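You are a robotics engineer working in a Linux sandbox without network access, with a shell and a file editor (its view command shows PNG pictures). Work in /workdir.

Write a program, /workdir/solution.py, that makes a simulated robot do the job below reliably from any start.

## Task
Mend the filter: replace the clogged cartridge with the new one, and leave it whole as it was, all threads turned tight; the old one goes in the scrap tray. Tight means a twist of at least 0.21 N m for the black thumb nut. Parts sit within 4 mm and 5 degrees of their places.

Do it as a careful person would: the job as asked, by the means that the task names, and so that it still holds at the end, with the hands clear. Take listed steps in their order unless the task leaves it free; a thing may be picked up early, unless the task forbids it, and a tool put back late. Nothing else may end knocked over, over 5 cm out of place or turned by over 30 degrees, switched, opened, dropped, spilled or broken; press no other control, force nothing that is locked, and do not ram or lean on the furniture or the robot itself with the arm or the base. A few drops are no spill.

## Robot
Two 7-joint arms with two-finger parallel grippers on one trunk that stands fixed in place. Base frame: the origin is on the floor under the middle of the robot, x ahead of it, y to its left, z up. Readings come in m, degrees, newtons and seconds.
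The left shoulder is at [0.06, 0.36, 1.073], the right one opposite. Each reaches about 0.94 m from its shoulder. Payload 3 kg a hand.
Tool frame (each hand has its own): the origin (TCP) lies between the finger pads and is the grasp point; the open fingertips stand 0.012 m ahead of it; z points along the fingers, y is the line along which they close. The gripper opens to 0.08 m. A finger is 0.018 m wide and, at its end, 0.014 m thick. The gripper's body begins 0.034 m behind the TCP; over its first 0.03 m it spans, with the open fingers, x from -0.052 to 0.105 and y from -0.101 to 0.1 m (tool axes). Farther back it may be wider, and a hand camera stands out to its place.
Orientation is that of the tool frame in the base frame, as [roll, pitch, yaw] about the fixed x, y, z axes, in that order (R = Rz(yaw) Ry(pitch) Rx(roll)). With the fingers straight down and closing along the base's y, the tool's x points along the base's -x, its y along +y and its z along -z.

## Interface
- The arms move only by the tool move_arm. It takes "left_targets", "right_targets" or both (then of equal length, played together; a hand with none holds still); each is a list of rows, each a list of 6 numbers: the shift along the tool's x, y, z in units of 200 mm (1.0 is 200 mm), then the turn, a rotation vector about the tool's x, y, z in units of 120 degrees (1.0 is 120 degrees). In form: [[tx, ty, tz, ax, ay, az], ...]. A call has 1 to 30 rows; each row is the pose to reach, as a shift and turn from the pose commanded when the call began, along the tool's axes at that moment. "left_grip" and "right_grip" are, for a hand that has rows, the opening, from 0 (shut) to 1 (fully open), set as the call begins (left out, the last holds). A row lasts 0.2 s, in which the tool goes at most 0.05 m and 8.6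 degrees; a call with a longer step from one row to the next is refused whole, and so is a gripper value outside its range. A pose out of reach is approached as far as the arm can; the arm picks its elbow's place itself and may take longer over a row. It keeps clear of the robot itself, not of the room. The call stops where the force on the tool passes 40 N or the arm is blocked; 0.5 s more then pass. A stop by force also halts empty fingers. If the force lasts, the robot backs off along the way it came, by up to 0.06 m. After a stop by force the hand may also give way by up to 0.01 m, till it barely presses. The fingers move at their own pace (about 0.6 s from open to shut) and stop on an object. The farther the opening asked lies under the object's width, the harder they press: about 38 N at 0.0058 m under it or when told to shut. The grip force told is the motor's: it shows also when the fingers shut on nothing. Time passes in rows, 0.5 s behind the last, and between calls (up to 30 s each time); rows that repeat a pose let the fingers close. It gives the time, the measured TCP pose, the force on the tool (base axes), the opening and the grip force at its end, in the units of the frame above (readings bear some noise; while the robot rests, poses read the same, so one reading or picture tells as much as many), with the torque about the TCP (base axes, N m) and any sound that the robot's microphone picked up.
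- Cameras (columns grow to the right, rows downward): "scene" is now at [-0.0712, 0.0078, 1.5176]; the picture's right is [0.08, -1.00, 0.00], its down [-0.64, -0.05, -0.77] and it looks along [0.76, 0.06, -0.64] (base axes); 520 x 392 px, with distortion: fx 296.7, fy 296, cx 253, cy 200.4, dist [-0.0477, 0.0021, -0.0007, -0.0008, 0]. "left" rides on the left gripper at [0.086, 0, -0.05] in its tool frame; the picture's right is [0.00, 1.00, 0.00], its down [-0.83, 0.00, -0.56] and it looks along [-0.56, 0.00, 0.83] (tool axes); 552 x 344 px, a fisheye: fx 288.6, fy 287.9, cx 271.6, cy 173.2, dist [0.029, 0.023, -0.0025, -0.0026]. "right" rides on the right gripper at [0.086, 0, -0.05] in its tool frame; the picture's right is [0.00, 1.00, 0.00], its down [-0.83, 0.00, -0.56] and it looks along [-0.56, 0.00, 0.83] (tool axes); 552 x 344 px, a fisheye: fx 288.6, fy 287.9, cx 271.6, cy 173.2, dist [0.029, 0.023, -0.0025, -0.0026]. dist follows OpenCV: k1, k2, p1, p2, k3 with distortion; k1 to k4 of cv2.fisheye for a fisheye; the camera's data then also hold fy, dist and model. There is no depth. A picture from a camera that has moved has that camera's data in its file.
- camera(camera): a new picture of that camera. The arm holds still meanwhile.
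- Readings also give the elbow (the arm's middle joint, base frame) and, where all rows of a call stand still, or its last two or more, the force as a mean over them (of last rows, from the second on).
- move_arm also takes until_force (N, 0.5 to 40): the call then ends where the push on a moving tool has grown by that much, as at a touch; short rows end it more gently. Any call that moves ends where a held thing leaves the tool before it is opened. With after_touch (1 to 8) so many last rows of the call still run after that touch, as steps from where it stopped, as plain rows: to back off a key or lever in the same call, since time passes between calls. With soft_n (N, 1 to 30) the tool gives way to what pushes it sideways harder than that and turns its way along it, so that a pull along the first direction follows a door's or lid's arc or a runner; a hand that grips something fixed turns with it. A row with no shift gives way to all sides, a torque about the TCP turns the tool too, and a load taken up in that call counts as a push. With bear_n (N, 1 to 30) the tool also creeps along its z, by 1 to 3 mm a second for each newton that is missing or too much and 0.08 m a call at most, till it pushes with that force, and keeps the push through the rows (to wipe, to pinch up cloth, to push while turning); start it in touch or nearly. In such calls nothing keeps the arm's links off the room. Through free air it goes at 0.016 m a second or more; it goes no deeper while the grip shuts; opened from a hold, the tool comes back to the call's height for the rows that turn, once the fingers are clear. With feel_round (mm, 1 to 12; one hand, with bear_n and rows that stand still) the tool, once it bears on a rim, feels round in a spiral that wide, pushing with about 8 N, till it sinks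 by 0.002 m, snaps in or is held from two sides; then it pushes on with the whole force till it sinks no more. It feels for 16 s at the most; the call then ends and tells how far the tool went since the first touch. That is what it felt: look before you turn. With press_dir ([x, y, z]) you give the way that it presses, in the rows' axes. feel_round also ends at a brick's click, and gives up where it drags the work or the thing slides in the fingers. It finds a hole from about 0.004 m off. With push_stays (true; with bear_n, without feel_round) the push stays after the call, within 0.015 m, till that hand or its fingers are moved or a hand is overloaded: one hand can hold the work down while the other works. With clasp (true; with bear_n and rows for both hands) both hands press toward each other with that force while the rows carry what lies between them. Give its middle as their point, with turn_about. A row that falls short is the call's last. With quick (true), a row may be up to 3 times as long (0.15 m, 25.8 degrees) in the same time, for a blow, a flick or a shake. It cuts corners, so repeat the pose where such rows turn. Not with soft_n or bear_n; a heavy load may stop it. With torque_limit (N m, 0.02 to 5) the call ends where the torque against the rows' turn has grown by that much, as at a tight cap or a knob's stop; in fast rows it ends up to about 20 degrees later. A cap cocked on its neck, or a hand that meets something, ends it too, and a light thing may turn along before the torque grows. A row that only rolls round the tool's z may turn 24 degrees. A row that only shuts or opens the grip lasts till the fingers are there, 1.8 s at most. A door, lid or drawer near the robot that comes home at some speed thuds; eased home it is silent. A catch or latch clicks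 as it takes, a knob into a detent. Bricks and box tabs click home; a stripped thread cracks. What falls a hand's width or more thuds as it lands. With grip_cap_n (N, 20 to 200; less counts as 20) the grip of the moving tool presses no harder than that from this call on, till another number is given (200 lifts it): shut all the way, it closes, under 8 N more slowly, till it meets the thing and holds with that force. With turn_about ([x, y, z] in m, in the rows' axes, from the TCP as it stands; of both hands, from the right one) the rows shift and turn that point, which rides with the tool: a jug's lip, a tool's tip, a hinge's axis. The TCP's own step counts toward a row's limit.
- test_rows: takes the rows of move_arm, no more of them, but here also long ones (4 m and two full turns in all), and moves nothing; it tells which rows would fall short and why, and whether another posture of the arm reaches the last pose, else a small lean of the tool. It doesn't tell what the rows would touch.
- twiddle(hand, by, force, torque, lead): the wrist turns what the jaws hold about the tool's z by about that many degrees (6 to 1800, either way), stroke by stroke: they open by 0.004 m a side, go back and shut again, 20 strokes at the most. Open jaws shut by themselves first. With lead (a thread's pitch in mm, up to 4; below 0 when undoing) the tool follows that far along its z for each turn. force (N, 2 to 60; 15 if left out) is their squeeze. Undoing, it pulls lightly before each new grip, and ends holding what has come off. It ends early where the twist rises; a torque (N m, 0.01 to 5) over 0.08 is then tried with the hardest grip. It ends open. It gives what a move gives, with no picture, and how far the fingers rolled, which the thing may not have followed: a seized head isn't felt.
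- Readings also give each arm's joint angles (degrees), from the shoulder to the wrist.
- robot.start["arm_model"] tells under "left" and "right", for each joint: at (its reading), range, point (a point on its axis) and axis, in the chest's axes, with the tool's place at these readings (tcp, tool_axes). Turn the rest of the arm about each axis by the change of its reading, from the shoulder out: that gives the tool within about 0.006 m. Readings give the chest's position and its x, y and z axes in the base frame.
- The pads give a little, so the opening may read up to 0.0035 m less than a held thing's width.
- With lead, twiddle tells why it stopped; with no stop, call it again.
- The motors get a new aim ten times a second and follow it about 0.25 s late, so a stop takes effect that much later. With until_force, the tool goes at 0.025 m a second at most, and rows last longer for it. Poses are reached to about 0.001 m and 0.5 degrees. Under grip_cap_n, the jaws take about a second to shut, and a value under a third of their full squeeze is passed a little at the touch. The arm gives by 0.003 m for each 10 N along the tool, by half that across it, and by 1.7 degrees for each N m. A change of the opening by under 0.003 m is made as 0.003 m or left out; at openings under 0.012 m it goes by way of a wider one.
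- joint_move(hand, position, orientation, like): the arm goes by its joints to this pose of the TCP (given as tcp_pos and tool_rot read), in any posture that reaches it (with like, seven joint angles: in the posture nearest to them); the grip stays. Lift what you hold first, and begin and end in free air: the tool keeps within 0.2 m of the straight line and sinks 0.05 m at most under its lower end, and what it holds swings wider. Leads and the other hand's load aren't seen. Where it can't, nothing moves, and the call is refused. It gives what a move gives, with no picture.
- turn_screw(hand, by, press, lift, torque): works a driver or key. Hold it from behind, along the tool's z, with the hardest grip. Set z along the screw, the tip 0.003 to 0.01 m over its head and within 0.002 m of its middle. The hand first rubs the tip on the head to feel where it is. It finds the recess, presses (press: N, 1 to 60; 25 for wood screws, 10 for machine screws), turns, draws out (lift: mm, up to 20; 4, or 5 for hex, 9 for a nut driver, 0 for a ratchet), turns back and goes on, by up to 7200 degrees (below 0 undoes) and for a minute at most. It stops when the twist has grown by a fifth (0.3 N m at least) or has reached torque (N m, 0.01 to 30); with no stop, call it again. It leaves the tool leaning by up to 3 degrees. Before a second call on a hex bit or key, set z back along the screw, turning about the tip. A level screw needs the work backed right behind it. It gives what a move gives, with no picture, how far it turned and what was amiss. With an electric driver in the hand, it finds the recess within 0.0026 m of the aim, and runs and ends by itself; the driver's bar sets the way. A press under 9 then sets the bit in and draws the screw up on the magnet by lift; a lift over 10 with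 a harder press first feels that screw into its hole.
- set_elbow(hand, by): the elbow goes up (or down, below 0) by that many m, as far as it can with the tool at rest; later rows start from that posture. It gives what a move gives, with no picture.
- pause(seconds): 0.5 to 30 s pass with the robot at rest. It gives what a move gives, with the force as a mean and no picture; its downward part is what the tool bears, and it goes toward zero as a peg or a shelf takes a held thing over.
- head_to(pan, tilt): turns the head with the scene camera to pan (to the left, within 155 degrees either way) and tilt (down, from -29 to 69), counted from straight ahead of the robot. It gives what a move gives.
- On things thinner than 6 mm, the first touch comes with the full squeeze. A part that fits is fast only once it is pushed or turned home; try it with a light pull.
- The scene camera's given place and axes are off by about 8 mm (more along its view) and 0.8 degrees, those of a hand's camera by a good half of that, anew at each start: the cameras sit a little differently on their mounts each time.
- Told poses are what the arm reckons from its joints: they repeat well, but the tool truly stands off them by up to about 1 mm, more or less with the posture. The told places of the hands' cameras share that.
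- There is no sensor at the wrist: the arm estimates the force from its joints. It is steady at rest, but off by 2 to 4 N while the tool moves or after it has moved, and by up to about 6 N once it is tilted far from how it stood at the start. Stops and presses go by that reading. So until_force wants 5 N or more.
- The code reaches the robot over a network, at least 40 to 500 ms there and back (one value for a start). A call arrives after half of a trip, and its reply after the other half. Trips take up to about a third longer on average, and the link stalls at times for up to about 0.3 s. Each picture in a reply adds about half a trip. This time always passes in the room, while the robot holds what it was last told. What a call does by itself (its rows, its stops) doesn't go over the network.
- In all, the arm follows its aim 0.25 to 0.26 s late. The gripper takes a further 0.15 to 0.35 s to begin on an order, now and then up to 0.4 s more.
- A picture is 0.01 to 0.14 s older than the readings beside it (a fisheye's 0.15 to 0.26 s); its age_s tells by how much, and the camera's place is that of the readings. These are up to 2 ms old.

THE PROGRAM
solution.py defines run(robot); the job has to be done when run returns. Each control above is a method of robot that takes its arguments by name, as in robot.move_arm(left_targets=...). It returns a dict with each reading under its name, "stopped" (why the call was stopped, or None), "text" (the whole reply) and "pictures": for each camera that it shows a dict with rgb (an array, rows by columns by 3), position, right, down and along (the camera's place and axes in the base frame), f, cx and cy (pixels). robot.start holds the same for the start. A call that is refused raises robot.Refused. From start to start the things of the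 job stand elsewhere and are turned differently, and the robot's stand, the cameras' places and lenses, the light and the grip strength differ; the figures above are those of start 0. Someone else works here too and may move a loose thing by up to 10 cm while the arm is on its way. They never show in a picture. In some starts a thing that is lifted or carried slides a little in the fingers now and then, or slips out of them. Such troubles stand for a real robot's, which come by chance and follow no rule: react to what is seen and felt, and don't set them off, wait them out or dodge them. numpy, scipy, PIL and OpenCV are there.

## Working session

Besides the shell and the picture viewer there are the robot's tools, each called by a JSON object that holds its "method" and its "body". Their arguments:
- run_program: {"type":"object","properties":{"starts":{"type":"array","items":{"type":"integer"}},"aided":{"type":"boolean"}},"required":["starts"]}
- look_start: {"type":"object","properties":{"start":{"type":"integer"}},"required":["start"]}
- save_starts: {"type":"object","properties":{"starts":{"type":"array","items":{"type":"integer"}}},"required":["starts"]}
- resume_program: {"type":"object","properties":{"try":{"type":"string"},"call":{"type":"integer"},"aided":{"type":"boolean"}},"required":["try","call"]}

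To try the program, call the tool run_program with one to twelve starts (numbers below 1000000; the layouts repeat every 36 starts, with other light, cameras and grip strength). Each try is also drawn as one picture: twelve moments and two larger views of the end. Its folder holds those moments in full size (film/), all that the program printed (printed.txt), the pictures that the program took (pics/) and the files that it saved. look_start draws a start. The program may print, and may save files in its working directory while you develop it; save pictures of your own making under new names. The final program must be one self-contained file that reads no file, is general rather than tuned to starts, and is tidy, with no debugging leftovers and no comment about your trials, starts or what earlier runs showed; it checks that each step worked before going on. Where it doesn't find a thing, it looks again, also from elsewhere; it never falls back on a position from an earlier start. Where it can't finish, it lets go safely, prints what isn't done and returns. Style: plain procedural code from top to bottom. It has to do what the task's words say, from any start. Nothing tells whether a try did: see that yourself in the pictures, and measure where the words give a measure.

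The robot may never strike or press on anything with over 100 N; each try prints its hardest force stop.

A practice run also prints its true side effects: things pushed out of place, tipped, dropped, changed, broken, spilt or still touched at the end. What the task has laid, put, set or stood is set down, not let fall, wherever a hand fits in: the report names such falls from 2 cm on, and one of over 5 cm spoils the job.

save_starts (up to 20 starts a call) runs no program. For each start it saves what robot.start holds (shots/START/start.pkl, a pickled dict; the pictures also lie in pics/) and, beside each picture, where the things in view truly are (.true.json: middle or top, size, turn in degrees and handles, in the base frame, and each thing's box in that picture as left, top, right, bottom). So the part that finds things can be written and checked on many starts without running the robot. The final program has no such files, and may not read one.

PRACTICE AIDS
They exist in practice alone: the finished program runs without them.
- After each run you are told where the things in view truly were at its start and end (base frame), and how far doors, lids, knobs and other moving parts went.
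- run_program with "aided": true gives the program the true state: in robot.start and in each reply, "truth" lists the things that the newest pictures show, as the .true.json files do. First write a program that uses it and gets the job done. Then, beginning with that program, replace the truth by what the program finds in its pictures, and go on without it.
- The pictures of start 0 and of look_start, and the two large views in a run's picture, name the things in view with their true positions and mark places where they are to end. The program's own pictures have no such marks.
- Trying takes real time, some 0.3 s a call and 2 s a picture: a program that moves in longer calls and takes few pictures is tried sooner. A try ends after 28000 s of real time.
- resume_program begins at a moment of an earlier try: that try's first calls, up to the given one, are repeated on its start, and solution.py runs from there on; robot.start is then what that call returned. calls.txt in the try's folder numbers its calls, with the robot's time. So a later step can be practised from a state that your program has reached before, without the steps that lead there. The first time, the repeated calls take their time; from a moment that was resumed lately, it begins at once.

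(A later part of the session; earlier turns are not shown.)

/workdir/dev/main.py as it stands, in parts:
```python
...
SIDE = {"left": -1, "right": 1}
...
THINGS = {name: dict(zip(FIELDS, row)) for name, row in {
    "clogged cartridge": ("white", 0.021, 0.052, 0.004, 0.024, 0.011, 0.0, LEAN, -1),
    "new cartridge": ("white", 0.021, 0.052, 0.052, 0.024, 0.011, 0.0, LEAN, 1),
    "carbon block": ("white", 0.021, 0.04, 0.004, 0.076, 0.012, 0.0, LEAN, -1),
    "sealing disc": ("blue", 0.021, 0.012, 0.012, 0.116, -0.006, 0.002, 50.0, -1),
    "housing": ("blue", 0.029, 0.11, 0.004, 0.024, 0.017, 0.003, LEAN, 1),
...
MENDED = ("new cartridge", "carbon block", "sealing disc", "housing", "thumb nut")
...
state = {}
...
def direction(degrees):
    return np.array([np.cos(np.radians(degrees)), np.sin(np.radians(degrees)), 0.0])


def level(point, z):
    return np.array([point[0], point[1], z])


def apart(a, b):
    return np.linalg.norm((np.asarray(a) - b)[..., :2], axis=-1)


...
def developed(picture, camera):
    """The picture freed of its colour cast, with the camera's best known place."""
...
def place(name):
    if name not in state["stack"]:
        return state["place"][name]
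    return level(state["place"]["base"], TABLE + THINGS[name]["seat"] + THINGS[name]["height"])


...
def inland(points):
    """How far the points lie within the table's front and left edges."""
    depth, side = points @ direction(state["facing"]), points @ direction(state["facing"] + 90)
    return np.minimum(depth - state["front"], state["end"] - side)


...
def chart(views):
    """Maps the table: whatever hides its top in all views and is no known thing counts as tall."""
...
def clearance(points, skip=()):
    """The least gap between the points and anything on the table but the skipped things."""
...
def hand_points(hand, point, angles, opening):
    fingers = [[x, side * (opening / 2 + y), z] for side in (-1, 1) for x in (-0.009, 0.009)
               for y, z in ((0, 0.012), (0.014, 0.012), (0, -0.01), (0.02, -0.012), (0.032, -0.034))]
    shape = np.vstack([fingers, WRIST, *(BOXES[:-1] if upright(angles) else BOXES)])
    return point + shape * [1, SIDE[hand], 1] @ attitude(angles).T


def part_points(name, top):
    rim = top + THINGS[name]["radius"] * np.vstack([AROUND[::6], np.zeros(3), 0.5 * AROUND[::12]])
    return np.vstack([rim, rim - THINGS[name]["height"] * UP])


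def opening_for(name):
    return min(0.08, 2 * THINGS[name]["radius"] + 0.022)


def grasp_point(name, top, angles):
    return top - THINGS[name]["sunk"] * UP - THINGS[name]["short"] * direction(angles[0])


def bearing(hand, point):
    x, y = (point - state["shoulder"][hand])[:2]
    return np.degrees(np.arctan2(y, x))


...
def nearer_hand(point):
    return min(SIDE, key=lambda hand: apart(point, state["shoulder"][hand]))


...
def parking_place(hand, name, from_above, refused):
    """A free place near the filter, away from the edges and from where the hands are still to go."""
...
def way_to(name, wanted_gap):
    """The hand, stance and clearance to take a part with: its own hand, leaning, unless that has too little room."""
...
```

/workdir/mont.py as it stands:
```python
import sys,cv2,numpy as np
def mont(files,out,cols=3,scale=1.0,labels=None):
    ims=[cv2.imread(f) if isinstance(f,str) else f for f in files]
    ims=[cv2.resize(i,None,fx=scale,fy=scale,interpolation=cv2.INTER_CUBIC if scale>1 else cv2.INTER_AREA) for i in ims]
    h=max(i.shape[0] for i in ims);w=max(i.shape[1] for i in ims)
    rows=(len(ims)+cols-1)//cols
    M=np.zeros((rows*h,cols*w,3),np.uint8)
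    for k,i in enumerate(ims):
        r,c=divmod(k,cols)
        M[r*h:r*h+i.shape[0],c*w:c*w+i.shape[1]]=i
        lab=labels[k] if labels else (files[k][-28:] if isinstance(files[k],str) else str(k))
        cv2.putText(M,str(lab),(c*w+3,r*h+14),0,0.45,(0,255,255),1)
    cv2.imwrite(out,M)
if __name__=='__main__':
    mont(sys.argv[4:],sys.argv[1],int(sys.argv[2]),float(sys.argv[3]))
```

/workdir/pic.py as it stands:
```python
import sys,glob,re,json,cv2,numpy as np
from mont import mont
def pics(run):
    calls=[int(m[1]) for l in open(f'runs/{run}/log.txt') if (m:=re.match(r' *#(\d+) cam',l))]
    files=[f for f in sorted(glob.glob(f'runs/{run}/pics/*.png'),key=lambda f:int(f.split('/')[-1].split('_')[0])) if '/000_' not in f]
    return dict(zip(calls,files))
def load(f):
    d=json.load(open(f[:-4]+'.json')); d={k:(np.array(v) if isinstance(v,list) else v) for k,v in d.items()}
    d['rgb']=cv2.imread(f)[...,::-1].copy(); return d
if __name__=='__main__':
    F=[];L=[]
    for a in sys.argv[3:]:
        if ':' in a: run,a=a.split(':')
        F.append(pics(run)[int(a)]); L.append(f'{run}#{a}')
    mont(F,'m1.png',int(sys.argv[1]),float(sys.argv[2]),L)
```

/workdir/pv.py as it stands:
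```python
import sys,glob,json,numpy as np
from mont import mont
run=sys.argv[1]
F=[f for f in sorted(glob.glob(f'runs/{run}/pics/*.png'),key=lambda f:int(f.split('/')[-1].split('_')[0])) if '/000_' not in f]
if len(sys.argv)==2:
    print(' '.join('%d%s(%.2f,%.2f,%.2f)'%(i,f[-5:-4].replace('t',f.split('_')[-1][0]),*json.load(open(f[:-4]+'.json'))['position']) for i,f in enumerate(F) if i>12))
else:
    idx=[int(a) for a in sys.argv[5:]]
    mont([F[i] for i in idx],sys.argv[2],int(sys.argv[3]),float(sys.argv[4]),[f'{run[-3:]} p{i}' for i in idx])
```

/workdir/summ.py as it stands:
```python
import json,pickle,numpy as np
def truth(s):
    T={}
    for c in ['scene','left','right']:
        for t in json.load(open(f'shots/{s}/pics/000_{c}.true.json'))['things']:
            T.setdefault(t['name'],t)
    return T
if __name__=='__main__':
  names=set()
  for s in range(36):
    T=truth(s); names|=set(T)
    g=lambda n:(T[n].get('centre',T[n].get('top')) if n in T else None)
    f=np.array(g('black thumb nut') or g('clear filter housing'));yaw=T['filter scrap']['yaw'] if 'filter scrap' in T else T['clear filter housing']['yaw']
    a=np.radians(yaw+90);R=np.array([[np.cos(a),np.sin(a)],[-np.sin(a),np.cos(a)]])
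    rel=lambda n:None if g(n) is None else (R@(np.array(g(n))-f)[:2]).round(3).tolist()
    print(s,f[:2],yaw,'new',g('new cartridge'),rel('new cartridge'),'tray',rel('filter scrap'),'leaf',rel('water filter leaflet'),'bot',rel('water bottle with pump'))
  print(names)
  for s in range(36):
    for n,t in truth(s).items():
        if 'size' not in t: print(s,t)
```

View /workdir/m1.png

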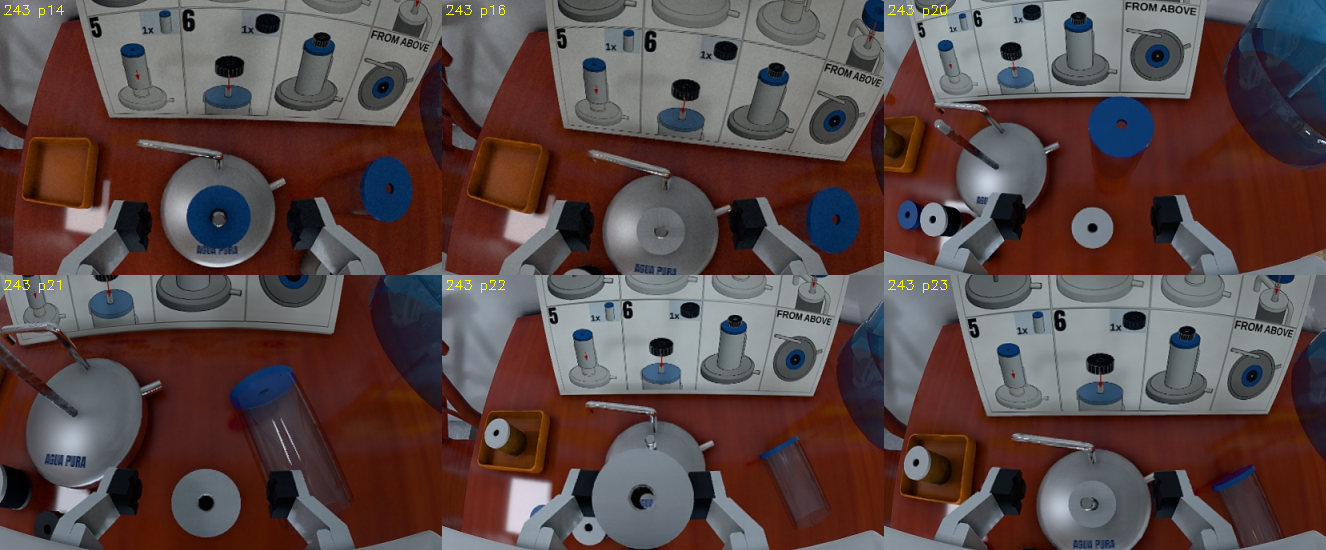

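```bash
cd /workdir; cat > mc.py <<'E'
import sys; sys.path.insert(0,'dev')
import main as M, numpy as np, cv2, glob, pickle
from main import *
from pic import load
from summ import truth
cv2.setNumThreads(1)
def setup(s):
    run=glob.glob(f'runs/02[678]_start{s}')[0]
    F=[f for f in sorted(glob.glob(f'{run}/pics/*.png'),key=lambda f:int(f.split('/')[-1].split('_')[0])) if '/000_' not in f]
    st=pickle.load(open(f'shots/{s%36}/start.pkl','rb')); T=truth(s%36)
    state.clear(); state.update(reading=st,held=None,mount={c:np.zeros(6) for c in ('scene','left','right')},stack=['clogged cartridge',*MENDED[1:]],
      shoulder={h:np.array(st['arm_model'][h]['point'][0])+st['chest position'] for h in SIDE})
    b=level(T['clear filter housing']['centre'],.8675)
    state['place']=dict.fromkeys(['base',*state['stack']],b)
    state['place'].update({'tray':level(T['filter scrap']['top'],.876),'new cartridge':level(T['new cartridge']['centre'],.902)})
    chart([developed(load(f),f.split('_')[-1][:-4]) for f in F[:10]])
    state['hand']={"thumb nut":nearer_hand(b),"housing":"right","new cartridge":"right","sealing disc":"left","carbon block":"left","clogged cartridge":"left"}
    for n in ('thumb nut','housing','sealing disc','carbon block'):
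        state['stack'].remove(n); state['place'][n]=level(b,.9)+[5,5,0]
        state['place'][n]=parking_place(state['hand'][n],n,n=='thumb nut',[])
    state['stack'].remove('clogged cartridge'); state['place']['clogged cartridge']=level(place('tray'),.902)
def best(name,tilt):
    top=place(name); out=-1
    for hand in SIDE:
        if apart(top,state['shoulder'][hand])>=.82: continue
        for h in SIDE[hand]*(3*np.arange(-52,37,3)-110):
            a=np.append(h,tilt*direction(bearing(hand,top)-h)[:2]*[1,-1])
            out=max(out,clearance(hand_points(hand,grasp_point(name,top,a),a,opening_for(name)),{name}))
    return out
def one(s):
    setup(s); rng=np.random.default_rng(s); res=[]; P=dict(state['place'])
    for k in range(30):
        state['place']=dict(P); state['stack']=[]; n=MENDED[k%5]
        for _ in range(100):
            t=P[n]+rng.uniform(.05,.1)*direction(rng.uniform(0,360))
            if inland(t)>THINGS[n]['radius']+.02 and clearance(part_points(n,t),{n})>.012: break
        else: continue
        state['place'][n]=t
        for m in MENDED:
            g=way_to(m,.015)[2]
            if g<=0: res.append((s%36,n,m,g,best(m,12),best(m,22))); break
            state['stack'].append(m)
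        else: res.append(None)
    return res
if __name__=='__main__':
    from multiprocessing import Pool
    with Pool(2) as p: R=sum(p.map(one,range(216,252,2)),[])
    bad=[r for r in R if r]; print(len(R),'moves',len(bad),'blocked; freed by 12:',sum(r[4]>0 for r in bad),'by 12 or 22:',sum(max(r[4:])>0 for r in bad))
    import collections
    for k,v in collections.Counter((r[1],r[2],max(r[4:])>0) for r in bad).most_common(): print(k,v)
    print(sorted(round(1000*max(r[3:])) for r in bad))
E
OMP_NUM_THREADS=1 timeout 560 python3 mc.py
```

```text
527 moves 47 blocked; freed by 12: 5 by 12 or 22: 33
('new cartridge', 'new cartridge', False) 8
('sealing disc', 'sealing disc', np.True_) 8
('carbon block', 'new cartridge', np.True_) 6
('sealing disc', 'new cartridge', np.True_) 6
('housing', 'new cartridge', np.True_) 6
('thumb nut', 'new cartridge', np.True_) 6
('housing', 'new cartridge', np.False_) 4
('housing', 'housing', np.False_) 2
('new cartridge', 'new cartridge', np.True_) 1
[-49, -41, -20, -12, -11, -11, -9, -8, -5, -3, -1, -1, -1, 0, 0, 1, 2, 2, 2, 3, 5, 8, 8, 8, 8, 8, 8, 8, 8, 8, 8, 8, 8, 8, 8, 8, 8, 8, 8, 8, 8, 8, 8, 8, 8, 12, 13]
```

```bash
cd /workdir; cmp solution.py runs/026_start216/solution.py && cmp solution.py runs/028_start251/solution.py && echo same; grep -c "open(\|_log\|truth" solution.py; grep -l slipped runs/02[678]_*/printed.txt; for r in 026_start227 027_start228 027_start234 028_start249; do echo $r; python3 pv.py $r | cut -c1-640; done; for r in runs/02[678]_*; do echo -n "${r##*start}:$(ls $r/pics/*.png | wc -l) "; done
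```

```text
same
0
runs/026_start227/printed.txt
runs/027_start228/printed.txt
runs/028_start249/printed.txt
026_start227
13r(0.72,0.10,1.13) 14r(0.72,0.10,1.13) 15r(0.72,0.10,1.13) 16r(0.72,0.10,1.13) 17l(0.56,0.10,1.17) 18l(0.56,0.22,1.21) 19l(0.73,0.10,1.13) 20l(0.72,0.10,1.13) 21l(0.72,0.10,1.13) 22l(0.67,0.30,1.09) 23l(0.70,0.30,1.13) 24l(0.70,0.30,1.13) 25r(0.67,-0.09,1.14) 26r(0.67,-0.08,1.04) 27r(0.68,0.09,1.15) 28r(0.72,0.10,1.13) 29l(0.62,0.16,1.13) 30l(0.62,0.16,1.02) 31l(0.68,0.10,1.14) 32l(0.72,0.10,1.13) 33l(0.67,0.22,1.13) 34l(0.67,0.22,1.00) 35l(0.69,0.10,1.13) 36l(0.73,0.10,1.13) 37r(0.75,-0.05,1.13) 38r(0.74,-0.05,1.09) 39r(0.62,0.09,1.20) 40r(0.72,0.10,1.13) 41l(0.64,0.03,1.13) 42l(0.64,0.03,1.00) 43l(0.69,0.10,1.13) 44l(0.73,0.10,1.
027_start228
13r(0.72,-0.05,1.13) 14l(0.73,-0.05,1.13) 15l(0.72,-0.05,1.13) 16l(0.72,-0.05,1.13) 17l(0.72,-0.05,1.13) 18l(0.67,0.15,1.09) 19l(0.69,0.15,1.13) 20l(0.69,0.15,1.13) 21r(0.70,-0.26,1.08) 22r(0.70,-0.26,0.99) 23r(0.65,-0.19,1.13) 24r(0.65,-0.19,1.04) 25r(0.68,-0.05,1.15) 26r(0.72,-0.05,1.13) 27l(0.62,0.01,1.13) 28l(0.62,0.01,1.02) 29l(0.68,-0.05,1.14) 30l(0.72,-0.05,1.13) 31l(0.67,0.07,1.13) 32l(0.67,0.07,1.00) 33l(0.69,-0.05,1.13) 34l(0.73,-0.05,1.13) 35r(0.76,-0.26,1.13) 36r(0.76,-0.26,1.09) 37r(0.62,-0.05,1.20) 38r(0.72,-0.05,1.13) 39r(0.69,-0.25,1.13) 40r(0.69,-0.25,1.00) 41r(0.69,-0.05,1.13) 42r(0.73,-0.05,1.15) 43r(0.64,-0.02,1.
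027_start234
13r(0.72,-0.05,1.13) 14l(0.73,-0.05,1.13) 15l(0.72,-0.05,1.13) 16l(0.72,-0.05,1.14) 17l(0.67,0.15,1.09) 18l(0.70,0.15,1.13) 19l(0.70,0.15,1.13) 20r(0.86,-0.23,1.08) 21r(0.85,-0.23,0.99) 22r(0.68,-0.23,1.13) 23r(0.68,-0.24,1.04) 24r(0.68,-0.05,1.15) 25r(0.72,-0.05,1.13) 26l(0.62,-0.02,1.13) 27l(0.62,-0.02,1.02) 28l(0.68,-0.04,1.14) 29l(0.72,-0.05,1.13) 30l(0.66,0.05,1.13) 31l(0.66,0.05,1.00) 32l(0.69,-0.05,1.13) 33l(0.73,-0.05,1.13) 34r(0.73,-0.25,1.08) 35r(0.73,-0.26,1.05) 36r(0.56,-0.19,1.17) 37r(0.56,-0.06,1.21) 38r(0.71,-0.24,1.13) 39r(0.71,-0.24,1.09) 40r(0.62,-0.05,1.20) 41r(0.72,-0.05,1.13) 42r(0.67,-0.17,1.13) 43r(0.67,-0.17,
028_start249
13r(0.72,0.05,1.13) 14l(0.73,0.05,1.13) 15l(0.72,0.05,1.13) 16l(0.72,0.05,1.14) 17l(0.55,0.05,1.17) 18l(0.72,0.05,1.13) 19l(0.67,0.25,1.09) 20l(0.70,0.25,1.13) 21l(0.70,0.25,1.13) 22r(0.66,-0.13,1.13) 23r(0.66,-0.13,1.04) 24r(0.68,0.05,1.15) 25r(0.72,0.05,1.13) 26l(0.62,0.08,1.13) 27l(0.62,0.08,1.02) 28l(0.68,0.05,1.14) 29l(0.72,0.05,1.13) 30l(0.66,0.15,1.13) 31l(0.66,0.15,1.00) 32l(0.69,0.05,1.13) 33l(0.73,0.05,1.13) 34r(0.73,-0.10,1.13) 35r(0.73,-0.10,1.09) 36r(0.62,0.04,1.20) 37r(0.72,0.05,1.13) 38l(0.64,-0.02,1.13) 39l(0.64,-0.02,1.00) 40l(0.69,0.05,1.13) 41l(0.73,0.05,1.15) 42l(0.64,0.02,1.10) 43l(0.80,0.08,1.09) 44l(0.72,0.14,
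216:48 217:48 218:51 219:48 220:49 221:48 222:50 223:48 224:48 225:48 226:50 227:53 228:51 229:48 230:48 231:48 232:48 233:48 234:54 235:52 236:55 237:48 238:49 239:48 240:67 241:48 242:48 243:66 244:50 245:48 246:51 247:51 248:48 249:50 250:52 251:48 
```

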